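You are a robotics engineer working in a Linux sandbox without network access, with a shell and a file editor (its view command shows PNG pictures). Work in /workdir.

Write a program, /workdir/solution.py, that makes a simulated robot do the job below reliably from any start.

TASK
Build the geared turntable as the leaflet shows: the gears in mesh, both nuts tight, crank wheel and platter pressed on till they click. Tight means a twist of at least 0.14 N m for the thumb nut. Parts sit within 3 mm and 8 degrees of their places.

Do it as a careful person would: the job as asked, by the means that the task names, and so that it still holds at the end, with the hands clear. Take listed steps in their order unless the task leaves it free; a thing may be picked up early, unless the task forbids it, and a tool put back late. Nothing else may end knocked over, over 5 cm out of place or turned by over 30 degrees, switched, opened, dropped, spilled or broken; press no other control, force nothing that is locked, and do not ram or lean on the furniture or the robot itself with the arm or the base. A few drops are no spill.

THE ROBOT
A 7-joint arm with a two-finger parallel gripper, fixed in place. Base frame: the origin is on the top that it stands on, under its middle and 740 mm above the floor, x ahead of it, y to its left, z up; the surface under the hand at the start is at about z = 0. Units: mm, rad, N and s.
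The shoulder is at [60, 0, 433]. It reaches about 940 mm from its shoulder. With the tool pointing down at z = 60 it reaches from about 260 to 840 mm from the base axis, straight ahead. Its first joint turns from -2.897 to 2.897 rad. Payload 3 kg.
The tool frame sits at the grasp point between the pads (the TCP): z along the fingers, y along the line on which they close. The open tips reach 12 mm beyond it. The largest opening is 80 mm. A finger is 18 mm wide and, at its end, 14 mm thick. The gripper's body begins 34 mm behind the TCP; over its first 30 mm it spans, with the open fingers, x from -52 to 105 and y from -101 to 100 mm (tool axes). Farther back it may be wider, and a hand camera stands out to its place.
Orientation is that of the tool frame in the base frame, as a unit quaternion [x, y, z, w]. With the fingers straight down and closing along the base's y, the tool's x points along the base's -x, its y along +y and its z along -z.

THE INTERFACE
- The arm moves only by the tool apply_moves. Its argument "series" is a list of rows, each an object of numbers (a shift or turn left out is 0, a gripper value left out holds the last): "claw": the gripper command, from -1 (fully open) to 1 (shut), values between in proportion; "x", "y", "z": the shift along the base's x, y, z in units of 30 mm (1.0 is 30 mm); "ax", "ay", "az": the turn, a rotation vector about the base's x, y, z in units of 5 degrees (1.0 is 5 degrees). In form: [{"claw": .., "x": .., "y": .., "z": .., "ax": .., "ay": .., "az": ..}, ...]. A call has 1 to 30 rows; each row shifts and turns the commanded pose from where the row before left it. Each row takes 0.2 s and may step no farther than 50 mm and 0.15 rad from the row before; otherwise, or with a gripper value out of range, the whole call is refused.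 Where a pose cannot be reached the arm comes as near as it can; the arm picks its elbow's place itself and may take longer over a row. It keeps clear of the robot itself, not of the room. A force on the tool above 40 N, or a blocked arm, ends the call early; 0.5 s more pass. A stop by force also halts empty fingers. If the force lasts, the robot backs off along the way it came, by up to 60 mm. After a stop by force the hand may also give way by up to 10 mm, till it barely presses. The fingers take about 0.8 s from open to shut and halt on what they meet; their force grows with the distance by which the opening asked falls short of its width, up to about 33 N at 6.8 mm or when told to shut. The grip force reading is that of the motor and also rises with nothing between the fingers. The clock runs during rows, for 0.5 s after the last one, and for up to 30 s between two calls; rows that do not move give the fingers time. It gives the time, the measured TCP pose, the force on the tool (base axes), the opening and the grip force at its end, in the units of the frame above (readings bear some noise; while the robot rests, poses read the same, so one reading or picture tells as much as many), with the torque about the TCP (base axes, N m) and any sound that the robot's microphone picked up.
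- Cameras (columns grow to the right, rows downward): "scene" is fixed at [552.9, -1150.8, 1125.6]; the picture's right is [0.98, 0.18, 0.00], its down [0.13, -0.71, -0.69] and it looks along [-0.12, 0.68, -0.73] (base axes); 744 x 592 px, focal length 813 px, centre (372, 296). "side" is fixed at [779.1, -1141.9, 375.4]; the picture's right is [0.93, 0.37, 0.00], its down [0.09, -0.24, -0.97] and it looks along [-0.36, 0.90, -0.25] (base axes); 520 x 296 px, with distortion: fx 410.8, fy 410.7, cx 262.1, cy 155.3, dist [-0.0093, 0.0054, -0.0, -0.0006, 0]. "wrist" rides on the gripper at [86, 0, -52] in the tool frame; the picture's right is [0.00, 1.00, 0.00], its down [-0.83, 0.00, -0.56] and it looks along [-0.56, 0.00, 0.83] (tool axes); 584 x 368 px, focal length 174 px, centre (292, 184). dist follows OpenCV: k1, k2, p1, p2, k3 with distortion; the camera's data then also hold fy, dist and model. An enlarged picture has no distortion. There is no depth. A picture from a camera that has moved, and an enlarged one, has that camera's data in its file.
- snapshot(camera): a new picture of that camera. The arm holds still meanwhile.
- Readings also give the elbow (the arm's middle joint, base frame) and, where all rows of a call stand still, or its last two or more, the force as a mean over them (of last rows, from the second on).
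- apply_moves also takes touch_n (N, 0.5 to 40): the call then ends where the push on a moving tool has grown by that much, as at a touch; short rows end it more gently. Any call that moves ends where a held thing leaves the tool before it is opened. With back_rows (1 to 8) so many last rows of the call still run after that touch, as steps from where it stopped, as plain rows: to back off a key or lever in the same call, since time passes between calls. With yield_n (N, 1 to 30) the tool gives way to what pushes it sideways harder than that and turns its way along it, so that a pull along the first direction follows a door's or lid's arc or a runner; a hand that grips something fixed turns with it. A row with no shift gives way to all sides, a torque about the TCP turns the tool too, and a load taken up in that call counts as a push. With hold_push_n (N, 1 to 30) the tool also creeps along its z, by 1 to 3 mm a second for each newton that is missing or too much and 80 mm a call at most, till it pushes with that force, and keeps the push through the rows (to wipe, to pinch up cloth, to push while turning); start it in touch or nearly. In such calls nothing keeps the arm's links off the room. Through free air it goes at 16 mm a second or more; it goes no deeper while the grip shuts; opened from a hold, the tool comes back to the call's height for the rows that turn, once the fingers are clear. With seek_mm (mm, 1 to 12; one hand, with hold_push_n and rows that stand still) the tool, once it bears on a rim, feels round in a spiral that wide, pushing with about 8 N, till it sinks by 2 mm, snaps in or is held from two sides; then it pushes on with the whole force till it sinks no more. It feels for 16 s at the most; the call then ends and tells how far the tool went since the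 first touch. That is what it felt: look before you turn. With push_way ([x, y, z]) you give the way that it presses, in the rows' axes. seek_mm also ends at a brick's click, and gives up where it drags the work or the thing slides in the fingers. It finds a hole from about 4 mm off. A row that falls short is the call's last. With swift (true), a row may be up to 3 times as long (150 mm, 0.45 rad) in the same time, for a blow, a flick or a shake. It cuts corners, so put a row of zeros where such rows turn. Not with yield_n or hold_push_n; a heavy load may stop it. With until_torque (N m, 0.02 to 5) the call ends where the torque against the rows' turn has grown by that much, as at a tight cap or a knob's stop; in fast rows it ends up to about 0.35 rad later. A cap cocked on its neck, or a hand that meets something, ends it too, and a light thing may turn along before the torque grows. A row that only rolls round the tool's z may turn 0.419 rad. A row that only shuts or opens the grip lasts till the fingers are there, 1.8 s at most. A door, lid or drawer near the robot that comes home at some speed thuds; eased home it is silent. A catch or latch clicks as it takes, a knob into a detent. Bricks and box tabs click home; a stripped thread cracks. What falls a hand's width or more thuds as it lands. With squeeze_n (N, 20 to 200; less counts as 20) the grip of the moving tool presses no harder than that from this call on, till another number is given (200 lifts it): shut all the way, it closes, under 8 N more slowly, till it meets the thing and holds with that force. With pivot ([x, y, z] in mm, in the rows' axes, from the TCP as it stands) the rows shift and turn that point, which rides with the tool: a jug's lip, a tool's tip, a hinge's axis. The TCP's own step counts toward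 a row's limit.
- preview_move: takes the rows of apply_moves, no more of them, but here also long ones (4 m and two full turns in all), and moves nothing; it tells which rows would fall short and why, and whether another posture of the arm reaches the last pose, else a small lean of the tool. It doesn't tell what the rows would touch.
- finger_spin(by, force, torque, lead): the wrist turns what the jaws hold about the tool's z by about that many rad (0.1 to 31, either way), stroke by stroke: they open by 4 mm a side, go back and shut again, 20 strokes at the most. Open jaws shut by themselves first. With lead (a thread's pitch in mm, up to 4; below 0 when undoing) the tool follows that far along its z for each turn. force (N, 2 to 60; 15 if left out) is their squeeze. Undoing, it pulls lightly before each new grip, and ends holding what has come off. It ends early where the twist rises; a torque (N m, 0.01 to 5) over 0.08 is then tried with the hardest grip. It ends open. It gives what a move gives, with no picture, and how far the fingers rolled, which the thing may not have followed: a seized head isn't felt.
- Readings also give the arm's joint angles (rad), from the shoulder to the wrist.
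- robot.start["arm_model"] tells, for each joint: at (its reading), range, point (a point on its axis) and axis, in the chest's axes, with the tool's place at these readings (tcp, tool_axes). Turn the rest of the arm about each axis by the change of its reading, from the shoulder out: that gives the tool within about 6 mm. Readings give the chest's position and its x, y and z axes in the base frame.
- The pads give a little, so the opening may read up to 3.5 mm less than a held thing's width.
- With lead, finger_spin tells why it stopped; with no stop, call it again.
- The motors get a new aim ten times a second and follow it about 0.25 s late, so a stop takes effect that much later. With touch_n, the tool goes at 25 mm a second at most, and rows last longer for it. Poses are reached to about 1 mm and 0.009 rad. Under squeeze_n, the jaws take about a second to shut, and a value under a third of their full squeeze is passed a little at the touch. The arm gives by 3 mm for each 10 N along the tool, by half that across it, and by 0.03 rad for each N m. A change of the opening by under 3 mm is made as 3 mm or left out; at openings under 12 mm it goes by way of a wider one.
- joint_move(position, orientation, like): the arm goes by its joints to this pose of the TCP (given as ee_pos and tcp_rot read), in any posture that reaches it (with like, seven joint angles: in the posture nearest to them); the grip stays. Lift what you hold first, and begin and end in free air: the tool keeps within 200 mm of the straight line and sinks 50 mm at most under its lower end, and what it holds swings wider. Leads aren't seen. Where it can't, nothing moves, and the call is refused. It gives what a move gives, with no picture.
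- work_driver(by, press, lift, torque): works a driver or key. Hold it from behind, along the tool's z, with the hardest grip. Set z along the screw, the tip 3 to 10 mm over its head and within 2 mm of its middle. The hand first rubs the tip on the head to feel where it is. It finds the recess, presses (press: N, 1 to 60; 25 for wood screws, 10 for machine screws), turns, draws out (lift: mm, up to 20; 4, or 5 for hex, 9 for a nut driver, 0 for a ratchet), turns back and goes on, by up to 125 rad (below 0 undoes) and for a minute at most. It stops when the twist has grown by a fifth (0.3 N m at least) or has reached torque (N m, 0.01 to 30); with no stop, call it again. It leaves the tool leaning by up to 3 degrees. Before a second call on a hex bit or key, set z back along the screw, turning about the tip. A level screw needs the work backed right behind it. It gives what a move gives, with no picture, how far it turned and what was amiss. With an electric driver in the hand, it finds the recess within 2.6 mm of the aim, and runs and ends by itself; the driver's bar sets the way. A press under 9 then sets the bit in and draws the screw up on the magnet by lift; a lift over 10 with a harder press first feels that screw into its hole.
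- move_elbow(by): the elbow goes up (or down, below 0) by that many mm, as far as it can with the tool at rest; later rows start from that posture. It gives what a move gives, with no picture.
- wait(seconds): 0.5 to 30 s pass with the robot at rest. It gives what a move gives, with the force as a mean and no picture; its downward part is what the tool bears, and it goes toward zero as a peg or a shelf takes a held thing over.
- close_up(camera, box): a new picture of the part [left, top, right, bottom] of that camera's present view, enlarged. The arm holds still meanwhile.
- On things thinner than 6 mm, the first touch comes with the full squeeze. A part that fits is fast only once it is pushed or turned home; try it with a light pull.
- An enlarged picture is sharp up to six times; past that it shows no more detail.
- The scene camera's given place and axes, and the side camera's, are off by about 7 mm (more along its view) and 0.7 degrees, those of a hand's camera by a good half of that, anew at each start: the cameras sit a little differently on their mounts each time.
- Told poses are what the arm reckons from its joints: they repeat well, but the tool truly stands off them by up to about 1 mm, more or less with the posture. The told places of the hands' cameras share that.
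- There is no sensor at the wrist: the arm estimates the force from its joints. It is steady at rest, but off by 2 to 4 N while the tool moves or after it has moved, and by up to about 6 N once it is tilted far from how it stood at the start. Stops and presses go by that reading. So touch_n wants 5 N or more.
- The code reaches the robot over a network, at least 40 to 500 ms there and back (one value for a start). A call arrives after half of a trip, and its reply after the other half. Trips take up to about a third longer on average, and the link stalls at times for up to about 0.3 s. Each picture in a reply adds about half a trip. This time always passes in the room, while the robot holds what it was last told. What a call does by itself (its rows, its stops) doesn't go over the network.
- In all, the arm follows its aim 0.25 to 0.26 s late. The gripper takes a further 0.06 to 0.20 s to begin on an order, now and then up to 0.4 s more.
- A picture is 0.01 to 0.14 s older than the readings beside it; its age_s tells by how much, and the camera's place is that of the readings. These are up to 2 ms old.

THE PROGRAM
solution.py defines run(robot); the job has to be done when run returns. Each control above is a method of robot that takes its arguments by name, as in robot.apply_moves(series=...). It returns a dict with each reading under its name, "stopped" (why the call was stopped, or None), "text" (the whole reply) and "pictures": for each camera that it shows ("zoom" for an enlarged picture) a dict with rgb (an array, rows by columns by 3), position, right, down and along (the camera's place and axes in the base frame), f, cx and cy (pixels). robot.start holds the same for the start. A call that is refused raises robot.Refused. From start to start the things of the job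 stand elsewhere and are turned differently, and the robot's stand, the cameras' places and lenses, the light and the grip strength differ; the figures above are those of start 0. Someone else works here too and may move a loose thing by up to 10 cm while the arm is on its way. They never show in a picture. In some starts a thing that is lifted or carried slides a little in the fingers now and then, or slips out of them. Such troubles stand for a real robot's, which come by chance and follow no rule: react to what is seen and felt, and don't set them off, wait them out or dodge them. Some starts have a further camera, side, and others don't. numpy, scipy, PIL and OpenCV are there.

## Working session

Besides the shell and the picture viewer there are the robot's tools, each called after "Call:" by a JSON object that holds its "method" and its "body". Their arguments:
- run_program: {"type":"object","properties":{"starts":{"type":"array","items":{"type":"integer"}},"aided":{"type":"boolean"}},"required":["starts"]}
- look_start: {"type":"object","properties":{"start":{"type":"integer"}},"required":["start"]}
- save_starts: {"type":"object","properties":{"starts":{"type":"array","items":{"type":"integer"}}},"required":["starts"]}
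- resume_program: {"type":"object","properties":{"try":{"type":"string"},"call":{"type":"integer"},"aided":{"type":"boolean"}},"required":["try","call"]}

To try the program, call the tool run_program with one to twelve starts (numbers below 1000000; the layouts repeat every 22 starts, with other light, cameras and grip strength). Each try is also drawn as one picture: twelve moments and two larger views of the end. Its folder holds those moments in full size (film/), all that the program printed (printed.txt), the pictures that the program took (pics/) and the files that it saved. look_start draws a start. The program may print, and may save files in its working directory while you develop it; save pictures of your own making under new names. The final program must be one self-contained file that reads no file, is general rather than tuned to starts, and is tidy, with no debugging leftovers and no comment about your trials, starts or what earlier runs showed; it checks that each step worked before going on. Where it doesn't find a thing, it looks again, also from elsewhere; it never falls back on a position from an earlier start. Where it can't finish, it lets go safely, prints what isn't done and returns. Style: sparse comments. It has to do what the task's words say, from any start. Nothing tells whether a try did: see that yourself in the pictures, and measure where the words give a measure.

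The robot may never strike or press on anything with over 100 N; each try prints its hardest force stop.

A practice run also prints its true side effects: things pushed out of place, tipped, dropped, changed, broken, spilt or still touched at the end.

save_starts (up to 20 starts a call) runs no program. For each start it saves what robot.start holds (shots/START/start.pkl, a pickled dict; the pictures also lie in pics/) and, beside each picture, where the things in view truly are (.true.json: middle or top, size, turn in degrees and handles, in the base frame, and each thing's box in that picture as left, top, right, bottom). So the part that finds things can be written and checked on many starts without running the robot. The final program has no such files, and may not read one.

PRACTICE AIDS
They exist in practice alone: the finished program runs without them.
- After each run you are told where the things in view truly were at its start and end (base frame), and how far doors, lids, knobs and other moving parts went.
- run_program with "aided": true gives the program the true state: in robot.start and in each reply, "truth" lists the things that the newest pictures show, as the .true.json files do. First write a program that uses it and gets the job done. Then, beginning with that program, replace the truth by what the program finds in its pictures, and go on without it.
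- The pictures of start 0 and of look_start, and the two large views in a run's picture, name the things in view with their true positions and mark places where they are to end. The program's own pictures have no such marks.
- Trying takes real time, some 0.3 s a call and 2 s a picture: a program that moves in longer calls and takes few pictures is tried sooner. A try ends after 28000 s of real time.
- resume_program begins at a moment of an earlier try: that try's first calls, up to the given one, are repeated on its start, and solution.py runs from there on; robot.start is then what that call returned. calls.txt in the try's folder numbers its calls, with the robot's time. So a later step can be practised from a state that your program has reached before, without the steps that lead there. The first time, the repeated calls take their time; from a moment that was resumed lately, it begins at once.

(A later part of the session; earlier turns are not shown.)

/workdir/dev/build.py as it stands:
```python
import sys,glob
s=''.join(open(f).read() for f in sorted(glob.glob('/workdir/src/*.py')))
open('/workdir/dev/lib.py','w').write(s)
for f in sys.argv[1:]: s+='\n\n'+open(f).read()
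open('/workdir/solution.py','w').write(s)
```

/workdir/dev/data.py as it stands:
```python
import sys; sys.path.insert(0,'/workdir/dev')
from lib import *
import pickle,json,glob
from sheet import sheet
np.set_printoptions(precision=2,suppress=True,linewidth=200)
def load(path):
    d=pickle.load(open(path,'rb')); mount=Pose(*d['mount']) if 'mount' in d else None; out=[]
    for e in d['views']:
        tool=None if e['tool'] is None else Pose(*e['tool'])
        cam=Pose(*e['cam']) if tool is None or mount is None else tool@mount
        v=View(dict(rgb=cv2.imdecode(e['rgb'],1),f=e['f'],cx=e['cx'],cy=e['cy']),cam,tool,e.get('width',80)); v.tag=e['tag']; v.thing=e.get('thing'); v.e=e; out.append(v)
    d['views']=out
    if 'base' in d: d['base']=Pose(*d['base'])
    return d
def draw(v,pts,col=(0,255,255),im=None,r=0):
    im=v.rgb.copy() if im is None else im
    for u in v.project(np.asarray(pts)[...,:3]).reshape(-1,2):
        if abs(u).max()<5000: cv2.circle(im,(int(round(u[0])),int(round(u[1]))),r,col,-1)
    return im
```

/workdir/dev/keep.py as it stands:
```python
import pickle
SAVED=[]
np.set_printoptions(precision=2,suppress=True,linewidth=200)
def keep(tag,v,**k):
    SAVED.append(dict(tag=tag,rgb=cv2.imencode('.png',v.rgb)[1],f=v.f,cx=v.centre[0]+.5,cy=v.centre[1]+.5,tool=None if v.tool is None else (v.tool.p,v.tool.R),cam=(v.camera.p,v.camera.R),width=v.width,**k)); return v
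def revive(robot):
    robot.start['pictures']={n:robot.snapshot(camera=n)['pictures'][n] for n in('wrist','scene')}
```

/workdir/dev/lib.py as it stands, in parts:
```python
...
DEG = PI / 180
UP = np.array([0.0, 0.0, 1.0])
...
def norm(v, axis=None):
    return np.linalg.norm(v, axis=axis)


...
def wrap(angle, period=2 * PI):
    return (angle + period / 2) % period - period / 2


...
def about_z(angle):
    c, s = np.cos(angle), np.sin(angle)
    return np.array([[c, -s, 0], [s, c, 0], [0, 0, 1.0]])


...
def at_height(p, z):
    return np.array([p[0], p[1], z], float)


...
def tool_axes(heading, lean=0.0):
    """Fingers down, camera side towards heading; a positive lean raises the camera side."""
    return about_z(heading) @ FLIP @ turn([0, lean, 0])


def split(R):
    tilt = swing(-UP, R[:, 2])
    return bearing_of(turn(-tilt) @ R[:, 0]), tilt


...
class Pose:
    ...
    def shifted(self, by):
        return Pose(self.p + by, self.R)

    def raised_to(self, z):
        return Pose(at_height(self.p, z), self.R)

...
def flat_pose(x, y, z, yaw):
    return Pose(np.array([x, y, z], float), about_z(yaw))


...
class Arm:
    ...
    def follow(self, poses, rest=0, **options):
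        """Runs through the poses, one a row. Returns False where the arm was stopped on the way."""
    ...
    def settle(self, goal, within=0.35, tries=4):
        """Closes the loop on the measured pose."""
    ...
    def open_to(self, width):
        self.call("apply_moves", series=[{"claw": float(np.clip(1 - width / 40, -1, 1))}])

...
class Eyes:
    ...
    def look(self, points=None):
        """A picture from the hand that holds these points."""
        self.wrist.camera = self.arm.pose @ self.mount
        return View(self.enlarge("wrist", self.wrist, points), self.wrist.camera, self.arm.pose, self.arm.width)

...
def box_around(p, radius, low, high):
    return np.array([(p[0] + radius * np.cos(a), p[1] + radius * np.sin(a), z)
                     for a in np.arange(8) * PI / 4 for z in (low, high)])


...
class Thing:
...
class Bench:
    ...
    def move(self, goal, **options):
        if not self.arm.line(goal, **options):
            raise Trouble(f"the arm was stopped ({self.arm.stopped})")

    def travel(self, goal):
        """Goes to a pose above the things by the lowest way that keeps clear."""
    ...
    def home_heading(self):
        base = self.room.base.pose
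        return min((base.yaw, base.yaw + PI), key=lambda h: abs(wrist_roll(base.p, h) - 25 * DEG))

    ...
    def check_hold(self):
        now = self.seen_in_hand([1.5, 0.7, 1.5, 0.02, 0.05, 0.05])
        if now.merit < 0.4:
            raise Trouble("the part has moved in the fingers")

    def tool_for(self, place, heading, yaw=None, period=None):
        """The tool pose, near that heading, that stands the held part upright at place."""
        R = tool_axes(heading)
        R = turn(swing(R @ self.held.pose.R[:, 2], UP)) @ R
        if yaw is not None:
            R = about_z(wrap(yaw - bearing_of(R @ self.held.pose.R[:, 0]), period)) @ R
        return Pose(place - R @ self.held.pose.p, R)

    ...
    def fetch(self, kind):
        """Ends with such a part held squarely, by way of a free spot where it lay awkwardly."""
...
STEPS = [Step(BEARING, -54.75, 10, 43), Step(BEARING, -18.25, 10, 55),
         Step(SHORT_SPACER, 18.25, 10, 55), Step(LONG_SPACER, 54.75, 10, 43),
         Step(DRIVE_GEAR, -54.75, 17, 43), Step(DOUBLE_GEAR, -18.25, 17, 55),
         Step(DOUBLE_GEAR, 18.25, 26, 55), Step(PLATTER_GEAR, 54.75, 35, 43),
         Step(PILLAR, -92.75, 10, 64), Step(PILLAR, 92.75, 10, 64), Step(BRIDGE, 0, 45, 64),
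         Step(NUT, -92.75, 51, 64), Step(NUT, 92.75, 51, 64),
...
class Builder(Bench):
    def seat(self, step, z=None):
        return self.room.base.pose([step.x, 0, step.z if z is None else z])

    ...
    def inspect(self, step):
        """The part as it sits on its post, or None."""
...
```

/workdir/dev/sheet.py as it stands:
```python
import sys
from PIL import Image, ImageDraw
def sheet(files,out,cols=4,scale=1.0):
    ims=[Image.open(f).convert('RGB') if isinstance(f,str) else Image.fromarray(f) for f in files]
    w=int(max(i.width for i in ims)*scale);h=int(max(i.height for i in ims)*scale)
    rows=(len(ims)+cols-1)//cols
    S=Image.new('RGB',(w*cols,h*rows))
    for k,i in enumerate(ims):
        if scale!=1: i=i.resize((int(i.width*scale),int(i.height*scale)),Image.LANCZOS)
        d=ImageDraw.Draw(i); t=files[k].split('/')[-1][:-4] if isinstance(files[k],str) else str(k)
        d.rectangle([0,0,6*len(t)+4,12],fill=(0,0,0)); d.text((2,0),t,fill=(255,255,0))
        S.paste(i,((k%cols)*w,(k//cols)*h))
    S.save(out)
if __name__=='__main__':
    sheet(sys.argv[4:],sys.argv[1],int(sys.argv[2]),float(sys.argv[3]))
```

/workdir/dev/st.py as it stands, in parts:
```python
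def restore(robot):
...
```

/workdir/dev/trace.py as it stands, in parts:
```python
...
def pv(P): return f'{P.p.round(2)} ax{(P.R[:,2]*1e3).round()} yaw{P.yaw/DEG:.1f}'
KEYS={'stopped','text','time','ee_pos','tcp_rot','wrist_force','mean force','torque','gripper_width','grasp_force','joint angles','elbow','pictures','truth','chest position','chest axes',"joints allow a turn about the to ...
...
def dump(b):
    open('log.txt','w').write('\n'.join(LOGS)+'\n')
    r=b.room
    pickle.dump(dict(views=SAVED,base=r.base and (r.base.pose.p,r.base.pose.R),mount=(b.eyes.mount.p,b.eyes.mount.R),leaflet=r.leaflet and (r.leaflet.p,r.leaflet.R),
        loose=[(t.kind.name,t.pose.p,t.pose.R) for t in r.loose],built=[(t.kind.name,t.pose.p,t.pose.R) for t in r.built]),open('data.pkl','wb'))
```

Call:
{"method": "resume_program", "body": {"try": "runs/023_start2", "call": 703, "aided": true}}

```text
start 2: the program ran to its end; ended at 1333 s after 101 calls; force stops 0; side effects: none; picture: runs/024_start2/film.png
truly, at the start (base frame, mm): thrust bearing middle [313.0, -81.0, 4.0], turned -108.0 degrees; bridge pillar middle [344.0, 0.0, 18.0], turned 110.0 degrees; thrust bearing middle [285.0, 50.0, 4.0], turned -83.0 degrees; bridge pillar middle [286.0, 146.0, 18.0], turned -153.0 degrees; short spacer middle [497.0, 315.0, 8.0], turned -12.0 degrees; long spacer middle [486.0, -74.0, 13.0], turned -139.0 degrees; drive gear middle [470.0, 358.0, 24.0], turned -82.0 degrees; double gear middle [662.0, 469.0, 9.0], turned -55.0 degrees; double gear middle [422.0, 291.0, 9.0], turned -47.0 degrees; platter gear middle [764.0, 286.0, 15.0], turned -3.0 degrees; gear bridge middle [653.0, 154.0, 15.0], turned -127.0 degrees; thumb nut middle [392.0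, 3.0, 6.0], turned -45.0 degrees; thumb nut middle [400.0, 191.0, 6.0], turned 145.0 degrees; crank wheel middle [570.0, 386.0, 20.0], turned -77.0 degrees; platter middle [431.0, 58.0, 10.0], turned 2.0 degrees; parts rest middle [653.0, 154.0, 6.0], turned -127.0 degrees
truly, at the end (base frame, mm): bridge pillar middle [616.0, 291.0, 27.0], turned 120.0 degrees; drive gear middle [589.0, 264.0, 40.0], turned -95.0 degrees; double gear middle [537.0, 212.0, 34.0], turned -54.0 degrees; double gear middle [563.0, 238.0, 26.0], turned -60.0 degrees; platter gear middle [511.0, 186.0, 49.0], turned -1.0 degrees; gear bridge middle [550.0, 225.0, 47.0], turned -135.0 degrees; thumb nut middle [484.0, 159.0, 56.0], turned 153.0 degrees; thumb nut middle [616.0, 291.0, 56.0], turned -12.0 degrees; crank wheel middle [570.0, 386.0, 20.0], turned -77.0 degrees; turntable base middle [550.0, 225.0, 32.0], turned -135.0 degrees; parts rest middle [653.0, 154.0, 6.0], turned -127.0 degrees; leaflet middle [856.0, 67.0, 133.0], turned -143.0 degrees
(-12.0, 56.0)
0 w 18.9 43.7 [0.16, 0.17, -0.01, 0.12, 0.06, 0.29] 0.13 (-12.0, 56.0) [0.8 1.2 1.2]
  free [-0.22, -0.1, 0.07, -0.16, -0.15, -0.19] -0.12
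1 w 18.9 43.6 [0.28, 0.01, 0.15, -0.04, 0.14, 0.15] 0.12 (-12.0, 56.0) [1.7 0.5 1.3]
  free [-0.02, -0.08, -0.03, -0.2, -0.09, 0.04] -0.06
2 w 18.9 43.7 [0.25, 0.11, 0.17, 0.14, 0.05, 0.14] 0.14 (-12.0, 56.0) [ 0.6 -0.3  1.7]
  free [-0.05, -0.19, 0.03, -0.02, -0.06, -0.03] -0.05
3 w 18.9 43.9 [0.21, 0.18, 0.03, 0.14, 0.15, 0.1] 0.14 (-12.0, 56.0) [0.4 0.  0.1]
  free [-0.11, -0.05, -0.02, -0.32, 0.06, -0.13] -0.1
4 w 18.9 44.3 [0.13, 0.06, 0.17, 0.24, 0.13, 0.11] 0.14 (-12.0, 56.0) [-2.   1.2  1.6]
  free [-0.03, -0.1, -0.03, -0.02, -0.07, -0.25] -0.08
5 w 18.9 44.0 [0.4, 0.14, 0.08, -0.01, 0.26, 0.0] 0.14 (-12.0, 56.0) [-0.3  0.5  0.2]
  free [-0.12, 0.04, -0.09, -0.13, 0.09, -0.1] -0.05
```

```bash
cd /workdir && cat > dev/exp4.py <<'E'
def nut(robot,p):
    t=min([t for t in robot.snapshot(camera='wrist').get('truth',[]) if 'nut' in t['name']],key=lambda t:norm(t['centre']-p)); return t['yaw'],t['centre'][2]
def run(robot):
    b=restore(robot); arm=b.arm
    try:
        step=STEPS[11]; h=b.home_heading()
        g=Pose(b.seat(step,64.5),tool_axes(h)); b.travel(g.raised_to(100)); arm.open_to(32); b.move(g,speed=40,rest=2); arm.settle(g)
        print(nut(robot,g.p))
        for q in (.1,.15,.2,.25,.3,.4,.5):
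            out=[]
            for w in (30,0):
                arm.open_to(w); h0=split(arm.pose.R)[0]
                arm.follow([Pose(arm.aim.p,about_z(-.04*k)@arm.aim.R) for k in range(1,26)],until_torque=q)
                out.append((round(wrap(split(arm.pose.R)[0]-h0),2),bool(arm.stopped),arm.reply['torque'][2]))
                arm.open_to(30); b.move(g,rest=1); arm.settle(g)
            print(q,out,nut(robot,g.p))
        for k in range(3):
            arm.open_to(0); arm.follow([Pose(arm.aim.p,about_z(.04*k)@arm.aim.R) for k in range(1,26)]); print('undo',nut(robot,g.p)); arm.open_to(30); b.move(g,rest=1)
        for k in range(5):
            arm.open_to(0); arm.follow([Pose(arm.aim.p,about_z(-.04*k)@arm.aim.R) for k in range(1,26)]); print('do',nut(robot,g.p)); arm.open_to(30); b.move(g,rest=1)
    except Exception: print(traceback.format_exc()[-700:])
    dump(b)
E
python3 dev/build.py dev/keep.py dev/trace.py dev/st.py dev/exp4.py
```

```text
(no output)
```

Call:
{"method": "resume_program", "body": {"try": "runs/023_start2", "call": 703, "aided": true}}

```text
start 2: the program ran to its end; ended at 1472 s after 131 calls; force stops 0; side effects: none; picture: runs/025_start2/film.png
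truly, at the start (base frame, mm): thrust bearing middle [313.0, -81.0, 4.0], turned -108.0 degrees; bridge pillar middle [344.0, 0.0, 18.0], turned 110.0 degrees; thrust bearing middle [285.0, 50.0, 4.0], turned -83.0 degrees; bridge pillar middle [286.0, 146.0, 18.0], turned -153.0 degrees; short spacer middle [497.0, 315.0, 8.0], turned -12.0 degrees; long spacer middle [486.0, -74.0, 13.0], turned -139.0 degrees; drive gear middle [470.0, 358.0, 24.0], turned -82.0 degrees; double gear middle [662.0, 469.0, 9.0], turned -55.0 degrees; double gear middle [422.0, 291.0, 9.0], turned -47.0 degrees; platter gear middle [764.0, 286.0, 15.0], turned -3.0 degrees; gear bridge middle [653.0, 154.0, 15.0], turned -127.0 degrees; thumb nut middle [392.0, 3.0, 6.0], turned -45.0 degrees; thumb nut middle [400.0, 191.0, 6.0], turned 145.0 degrees; crank wheel middle [570.0, 386.0, 20.0], turned -77.0 degrees; platter middle [431.0, 58.0, 10.0], turned 2.0 degrees; parts rest middle [653.0, 154.0, 6.0], turned -127.0 degrees
truly, at the end (base frame, mm): bridge pillar middle [616.0, 291.0, 27.0], turned 120.0 degrees; drive gear middle [589.0, 264.0, 40.0], turned -95.0 degrees; double gear middle [537.0, 212.0, 34.0], turned -54.0 degrees; double gear middle [563.0, 238.0, 26.0], turned -60.0 degrees; platter gear middle [511.0, 186.0, 49.0], turned -1.0 degrees; gear bridge middle [550.0, 225.0, 47.0], turned -135.0 degrees; thumb nut middle [484.0, 160.0, 56.0], turned 153.0 degrees; thumb nut middle [616.0, 291.0, 56.0], turned -9.0 degrees; crank wheel middle [570.0, 386.0, 20.0], turned -77.0 degrees; platter middle [431.0, 58.0, 10.0], turned 2.0 degrees; turntable base middle [550.0, 225.0, 32.0], turned -135.0 degrees; parts rest middle [653.0, 154.0, 6.0], turned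 -127.0 degrees; leaflet middle [856.0, 67.0, 133.0], turned -143.0 degrees
(-12.0, 56.0)
0.1 [(np.float64(-0.07), True, 0.07), (np.float64(-0.01), True, -0.47)] (-12.0, 56.0)
0.15 [(np.float64(-0.09), True, -0.22), (np.float64(-0.02), True, -0.2)] (-12.0, 56.0)
0.2 [(np.float64(-1.0), False, -0.11), (np.float64(-0.02), True, -0.13)] (-13.0, 56.0)
0.25 [(np.float64(-0.84), True, -0.04), (np.float64(-0.05), True, -0.46)] (-12.0, 56.0)
0.3 [(np.float64(-0.99), False, -0.18), (np.float64(-0.25), True, -0.12)] (-12.0, 56.0)
0.4 [(np.float64(-1.0), False, -0.2), (np.float64(-0.29), True, -0.06)] (-12.0, 56.0)
0.5 [(np.float64(-1.0), False, -0.17), (np.float64(-0.82), True, 0.14)] (-12.0, 56.0)
undo (-11.0, 56.0)
undo (-10.0, 56.0)
undo (-9.0, 56.0)
do (-9.0, 56.0)
do (-9.0, 56.0)
do (-9.0, 56.0)
do (-9.0, 56.0)
do (-9.0, 56.0)
```

```bash
cd /workdir && cat > dev/exp5.py <<'E'
def tr(robot,*names): print([(t['name'][:9],t['centre'],t['yaw'],t['tilt']) for t in robot.snapshot(camera='wrist').get('truth',[]) if any(n in t['name'] for n in names)])
def extra(r): return {a:b for a,b in r.items() if a not in KEYS}
def run(robot):
    b=restore(robot); arm=b.arm
    try:
        for gi,st,dy in ((4,STEPS[13],0),(7,STEPS[14],None)):
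            gs=STEPS[gi]; h=b.home_heading()
            b.travel(Pose(b.seat(gs,105),tool_axes(h)))
            g=b.inspect(gs); print('gear',pv(g.pose),g.merit); tr(robot,'gear')
            b.fetch(st.kind); print('held',pv(arm.pose@b.held.pose)); tr(robot,'crank','platter')
            def aim(z): return b.tool_for(at_height(g.pose.p,z),h,*((g.pose.yaw+dy,60*DEG) if dy is not None else ()))
            b.travel(aim(90)); b.check_hold(); tr(robot,'crank','platter','drive')
            b.move(aim(66),speed=40,rest=2); arm.settle(aim(66))
            off=arm.pose.p[2]-66; f0=arm.force.copy(); prof=[]
            for k in range(30):
                ok=arm.follow([arm.aim.shifted(-1*UP)],2); F=arm.force-f0
                prof.append(f'{arm.pose.p[2]-off:.1f}:{F[2]:.0f}/{norm(F[:2]):.0f}{extra(arm.reply) or ""}')
                if not ok or F[2]>32: break
            print(' '.join(prof)); tr(robot,'crank','platter','drive')
            arm.follow([arm.aim.raised_to(arm.pose.p[2])],2)
            arm.open_to(80); b.held=None; b.move(arm.aim.raised_to(130),rest=2); b.eyes.look(box_around(g.pose.p,35,45,95)); tr(robot,'crank','platter','drive')
            b.room.built.append(Thing(st.kind,flat_pose(*at_height(g.pose.p,53),0)))
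    except Exception: print(traceback.format_exc()[-700:])
    dump(b)
E
python3 dev/build.py dev/keep.py dev/trace.py dev/st.py dev/exp5.py
```

```text
(no output)
```

Call:
{"method": "resume_program", "body": {"try": "runs/023_start2", "call": 703, "aided": true}}

```text
start 2: the program ran to its end; ended at 1372 s after 119 calls; force stops 0; side effects: none; picture: runs/026_start2/film.png
truly, at the start (base frame, mm): thrust bearing middle [313.0, -81.0, 4.0], turned -108.0 degrees; bridge pillar middle [344.0, 0.0, 18.0], turned 110.0 degrees; thrust bearing middle [285.0, 50.0, 4.0], turned -83.0 degrees; bridge pillar middle [286.0, 146.0, 18.0], turned -153.0 degrees; short spacer middle [497.0, 315.0, 8.0], turned -12.0 degrees; long spacer middle [486.0, -74.0, 13.0], turned -139.0 degrees; drive gear middle [470.0, 358.0, 24.0], turned -82.0 degrees; double gear middle [662.0, 469.0, 9.0], turned -55.0 degrees; double gear middle [422.0, 291.0, 9.0], turned -47.0 degrees; platter gear middle [764.0, 286.0, 15.0], turned -3.0 degrees; gear bridge middle [653.0, 154.0, 15.0], turned -127.0 degrees; thumb nut middle [392.0, 3.0, 6.0], turned -45.0 degrees; thumb nut middle [400.0, 191.0, 6.0], turned 145.0 degrees; crank wheel middle [570.0, 386.0, 20.0], turned -77.0 degrees; platter middle [431.0, 58.0, 10.0], turned 2.0 degrees; parts rest middle [653.0, 154.0, 6.0], turned -127.0 degrees
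truly, at the end (base frame, mm): bridge pillar middle [616.0, 289.0, 27.0], turned 120.0 degrees; bridge pillar middle [484.0, 159.0, 27.0], turned -160.0 degrees; drive gear middle [589.0, 263.0, 40.0], turned -95.0 degrees; double gear middle [538.0, 212.0, 34.0], turned -55.0 degrees; double gear middle [563.0, 237.0, 26.0], turned -60.0 degrees; platter gear middle [511.0, 186.0, 49.0], turned 1.0 degrees; gear bridge middle [550.0, 224.0, 47.0], turned -136.0 degrees; thumb nut middle [484.0, 159.0, 56.0], turned 153.0 degrees; thumb nut middle [617.0, 290.0, 56.0], turned -12.0 degrees; crank wheel middle [589.0, 263.0, 74.0], turned -95.0 degrees; platter middle [511.0, 186.0, 65.0], turned 0.0 degrees; turntable base middle [551.0, 225.0, 32.0], turned -135.0 degrees; parts rest middle [653.0, 154.0, 6.0], turned -127.0 degrees; leaflet middle [856.0, 67.0, 133.0], turned -143.0 degrees
('drive gea', [590.0, 263.0, 40.0], -96.0, 0), ('double ge', [538.0, 212.0, 34.0], -54.0, 0), ('double ge', [563.0, 237.0, 26.0], -60.0, 0), ('platter g', [511.0, 186.0, 49.0], -2.0, 0), ('gear brid', [550.0, 224.0, 47.0], -136.0, 0)]
held [569.31 387.51  77.6 ] ax[   3.    1. 1000.] yaw-73.2
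[('platter g', [511.0, 186.0, 49.0], -2.0, 0), ('crank whe', [570.0, 386.0, 98.0], -77.0, 0), ('platter', [431.0, 58.0, 10.0], 2.0, 0)]
[('drive gea', [590.0, 263.0, 40.0], -96.0, 0), ('platter g', [511.0, 186.0, 49.0], -2.0, 0), ('crank whe', [590.0, 263.0, 111.0], -95.0, 0), ('platter', [431.0, 58.0, 10.0], 2.0, 0)]
65.0:0/1 64.0:1/1 62.6:0/1 62.1:0/1 61.2:1/1 59.9:1/0 59.3:1/0 58.1:2/0 57.0:2/0 55.7:1/0 54.9:1/0 54.3:2/1 54.3:3/1 54.2:6/1 54.2:7/1 54.1:10/2 54.0:12/2 53.9:14/2 53.1:15/3{'heard': 'snap'} 53.0:15/3 53.0:19/4 53.0:21/5 53.0:23/6 53.0:24/6 52.9:26/8 52.7:28/9 52.6:31/10 52.6:32/10
[('drive gea', [590.0, 263.0, 40.0], -95.0, 1), ('platter g', [511.0, 186.0, 49.0], -2.0, 0), ('crank whe', [591.0, 264.0, 73.0], -95.0, 1), ('platter', [431.0, 58.0, 10.0], 2.0, 0)]
[('drive gea', [589.0, 263.0, 40.0], -95.0, 0), ('platter g', [511.0, 186.0, 49.0], -2.0, 0), ('crank whe', [589.0, 263.0, 73.0], -95.0, 0), ('platter', [431.0, 58.0, 10.0], 2.0, 0)]
gear [511.07 187.07  33.77] ax[   0.    0. 1000.] yaw-120.8 0.7838778929334814
[('drive gea', [589.0, 263.0, 40.0], -95.0, 0), ('double ge', [538.0, 212.0, 34.0], -54.0, 0), ('double ge', [563.0, 237.0, 26.0], -60.0, 0), ('platter g', [511.0, 186.0, 49.0], -2.0, 0), ('gear brid', [550.0, 224.0, 47.0], -136.0, 0)]
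held [430.85  59.16  77.61] ax[   0.    4. 1000.] yaw0.1
[('platter g', [511.0, 186.0, 49.0], -2.0, 0), ('crank whe', [589.0, 263.0, 73.0], -95.0, 0), ('platter', [431.0, 58.0, 88.0], 2.0, 0)]
[('drive gea', [589.0, 263.0, 40.0], -95.0, 0), ('platter g', [511.0, 186.0, 49.0], -2.0, 0), ('crank whe', [589.0, 263.0, 73.0], -95.0, 0), ('platter', [511.0, 186.0, 100.0], 17.0, 0)]
65.1:-0/0 64.4:0/0 63.4:-0/1 62.1:-1/0 61.7:2/0 61.7:3/0 61.6:5/1 61.6:8/2 61.6:11/3 61.6:13/3 61.6:16/4 61.6:18/5 61.5:20/5 61.5:22/5 61.5:25/8 61.5:27/7 61.4:30/8 61.5:32/9
[('drive gea', [589.0, 263.0, 40.0], -95.0, 0), ('platter g', [512.0, 186.0, 49.0], 0.0, 2), ('crank whe', [589.0, 263.0, 74.0], -95.0, 0), ('platter', [513.0, 186.0, 71.0], 17.0, 1)]
[('drive gea', [589.0, 263.0, 40.0], -95.0, 0), ('platter g', [511.0, 186.0, 49.0], 1.0, 0), ('crank whe', [589.0, 263.0, 74.0], -95.0, 0), ('platter', [511.0, 186.0, 65.0], 0.0, 0)]
```

```bash
cd /workdir && sed -n 7,16p runs/018_start2/log.txt | cut -c1-250; grep -c . runs/018_start2/calls.txt; python3 - <<'E'
import sys; sys.path.insert(0,'dev')
from data import *
d=load('runs/026_start2/data.pkl')
print([(i,v.tag) for i,v in enumerate(d['views'])])
d2=load('runs/023_start2/data.pkl')
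print([(i,v.tag) for i,v in enumerate(d2['views'])])
ims=[v.rgb for v in d['views']][:12]
sheet(ims,'/tmp/a.png',4,0.8)
E
```

```text
[79 v45]   base [-0.1   0.56 -0.02] ax[   0.    0. 1000.] yaw0.0 m0.64
[112 v45] PROFILE thrust bearing 42.5:1/1 39.8:1/0 39.8:6/2 38.5:8/2 38.0:12/4 37.4:16/6 35.9:18/9 34.2:19/9 31.2:19/8 29.5:20/6 26.6:19/6 23.8:18/5 21.8:19/6 19.7:20/6 16.6:19/6 14.2:19/7 12.0:20/7 10.5:19/8 10.2:19/8
[118 v46] INSPECT thrust bearing [-54.98   0.43  10.65] ax[   0.    0. 1000.] yaw0.0 m0.81
[124 v49] LINEUP thrust bearing [285.35  50.22  -0.05] ax[   0.    0. 1000.] yaw0.0 m0.85 lean0 plainTrue
[135 v49] apply_moves None {'out of reach, approached as far as the arm can': 'row 1 (row 1: joint 6 at its end (1 is at the shoulder); short by 3.0 mm and 0.0 rad)'} p[288.3  51.6  15.3] F[-0.1  1.   1.5] w31.9
[138 v51]   hand [ 3.08  0.25 13.55] ax[    6.    -3. -1000.] yaw-149.1 m0.89 was [ 2.94  0.   13.54] w16.8
[141 v52]   hand [ 3.16  0.27 13.51] ax[    3.    -6. -1000.] yaw-149.1 m0.90 was [ 3.08  0.25 13.55] w16.8
[146 v53]   hand [ 3.23  0.28 13.48] ax[    1.    -5. -1000.] yaw-149.1 m0.90 was [ 3.08  0.25 13.55] w16.8
[146 v54]   base [-0.2   0.06 -0.04] ax[   0.    0. 1000.] yaw-0.0 m0.57
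[186 v54] PROFILE thrust bearing 54.6:0/1 51.5:-0/0 51.5:5/3 50.5:7/2 50.0:12/6 49.2:16/7 48.1:18/7 46.0:20/7 44.0:20/8 41.7:21/9 39.3:21/8 37.1:21/9 34.3:21/10 32.4:22/10 30.1:21/8 27.0:21/7 25.0:20/4 22.7:20/6 19.7:21/6 18.0:19/6 15.0:20/6 12.6:21/
602
[(0, 'inspect'), (1, 'scan'), (2, 'line_up'), (3, 'pick'), (4, 'seen_in_hand'), (5, 'seen_in_hand'), (6, 'seen_in_hand'), (7, 'run'), (8, 'inspect'), (9, 'scan'), (10, 'line_up'), (11, 'pick'), (12, 'seen_in_hand'), (13, 'seen_in_hand'), (14, 'seen_in_hand'), (15, 'run')]
[(0, 'rebase'), (1, 'scan'), (2, 'line_up'), (3, 'pick'), (4, 'seen_in_hand'), (5, 'seen_in_hand'), (6, 'seen_in_hand'), (7, 'follow_base'), (8, 'rebase')]
```

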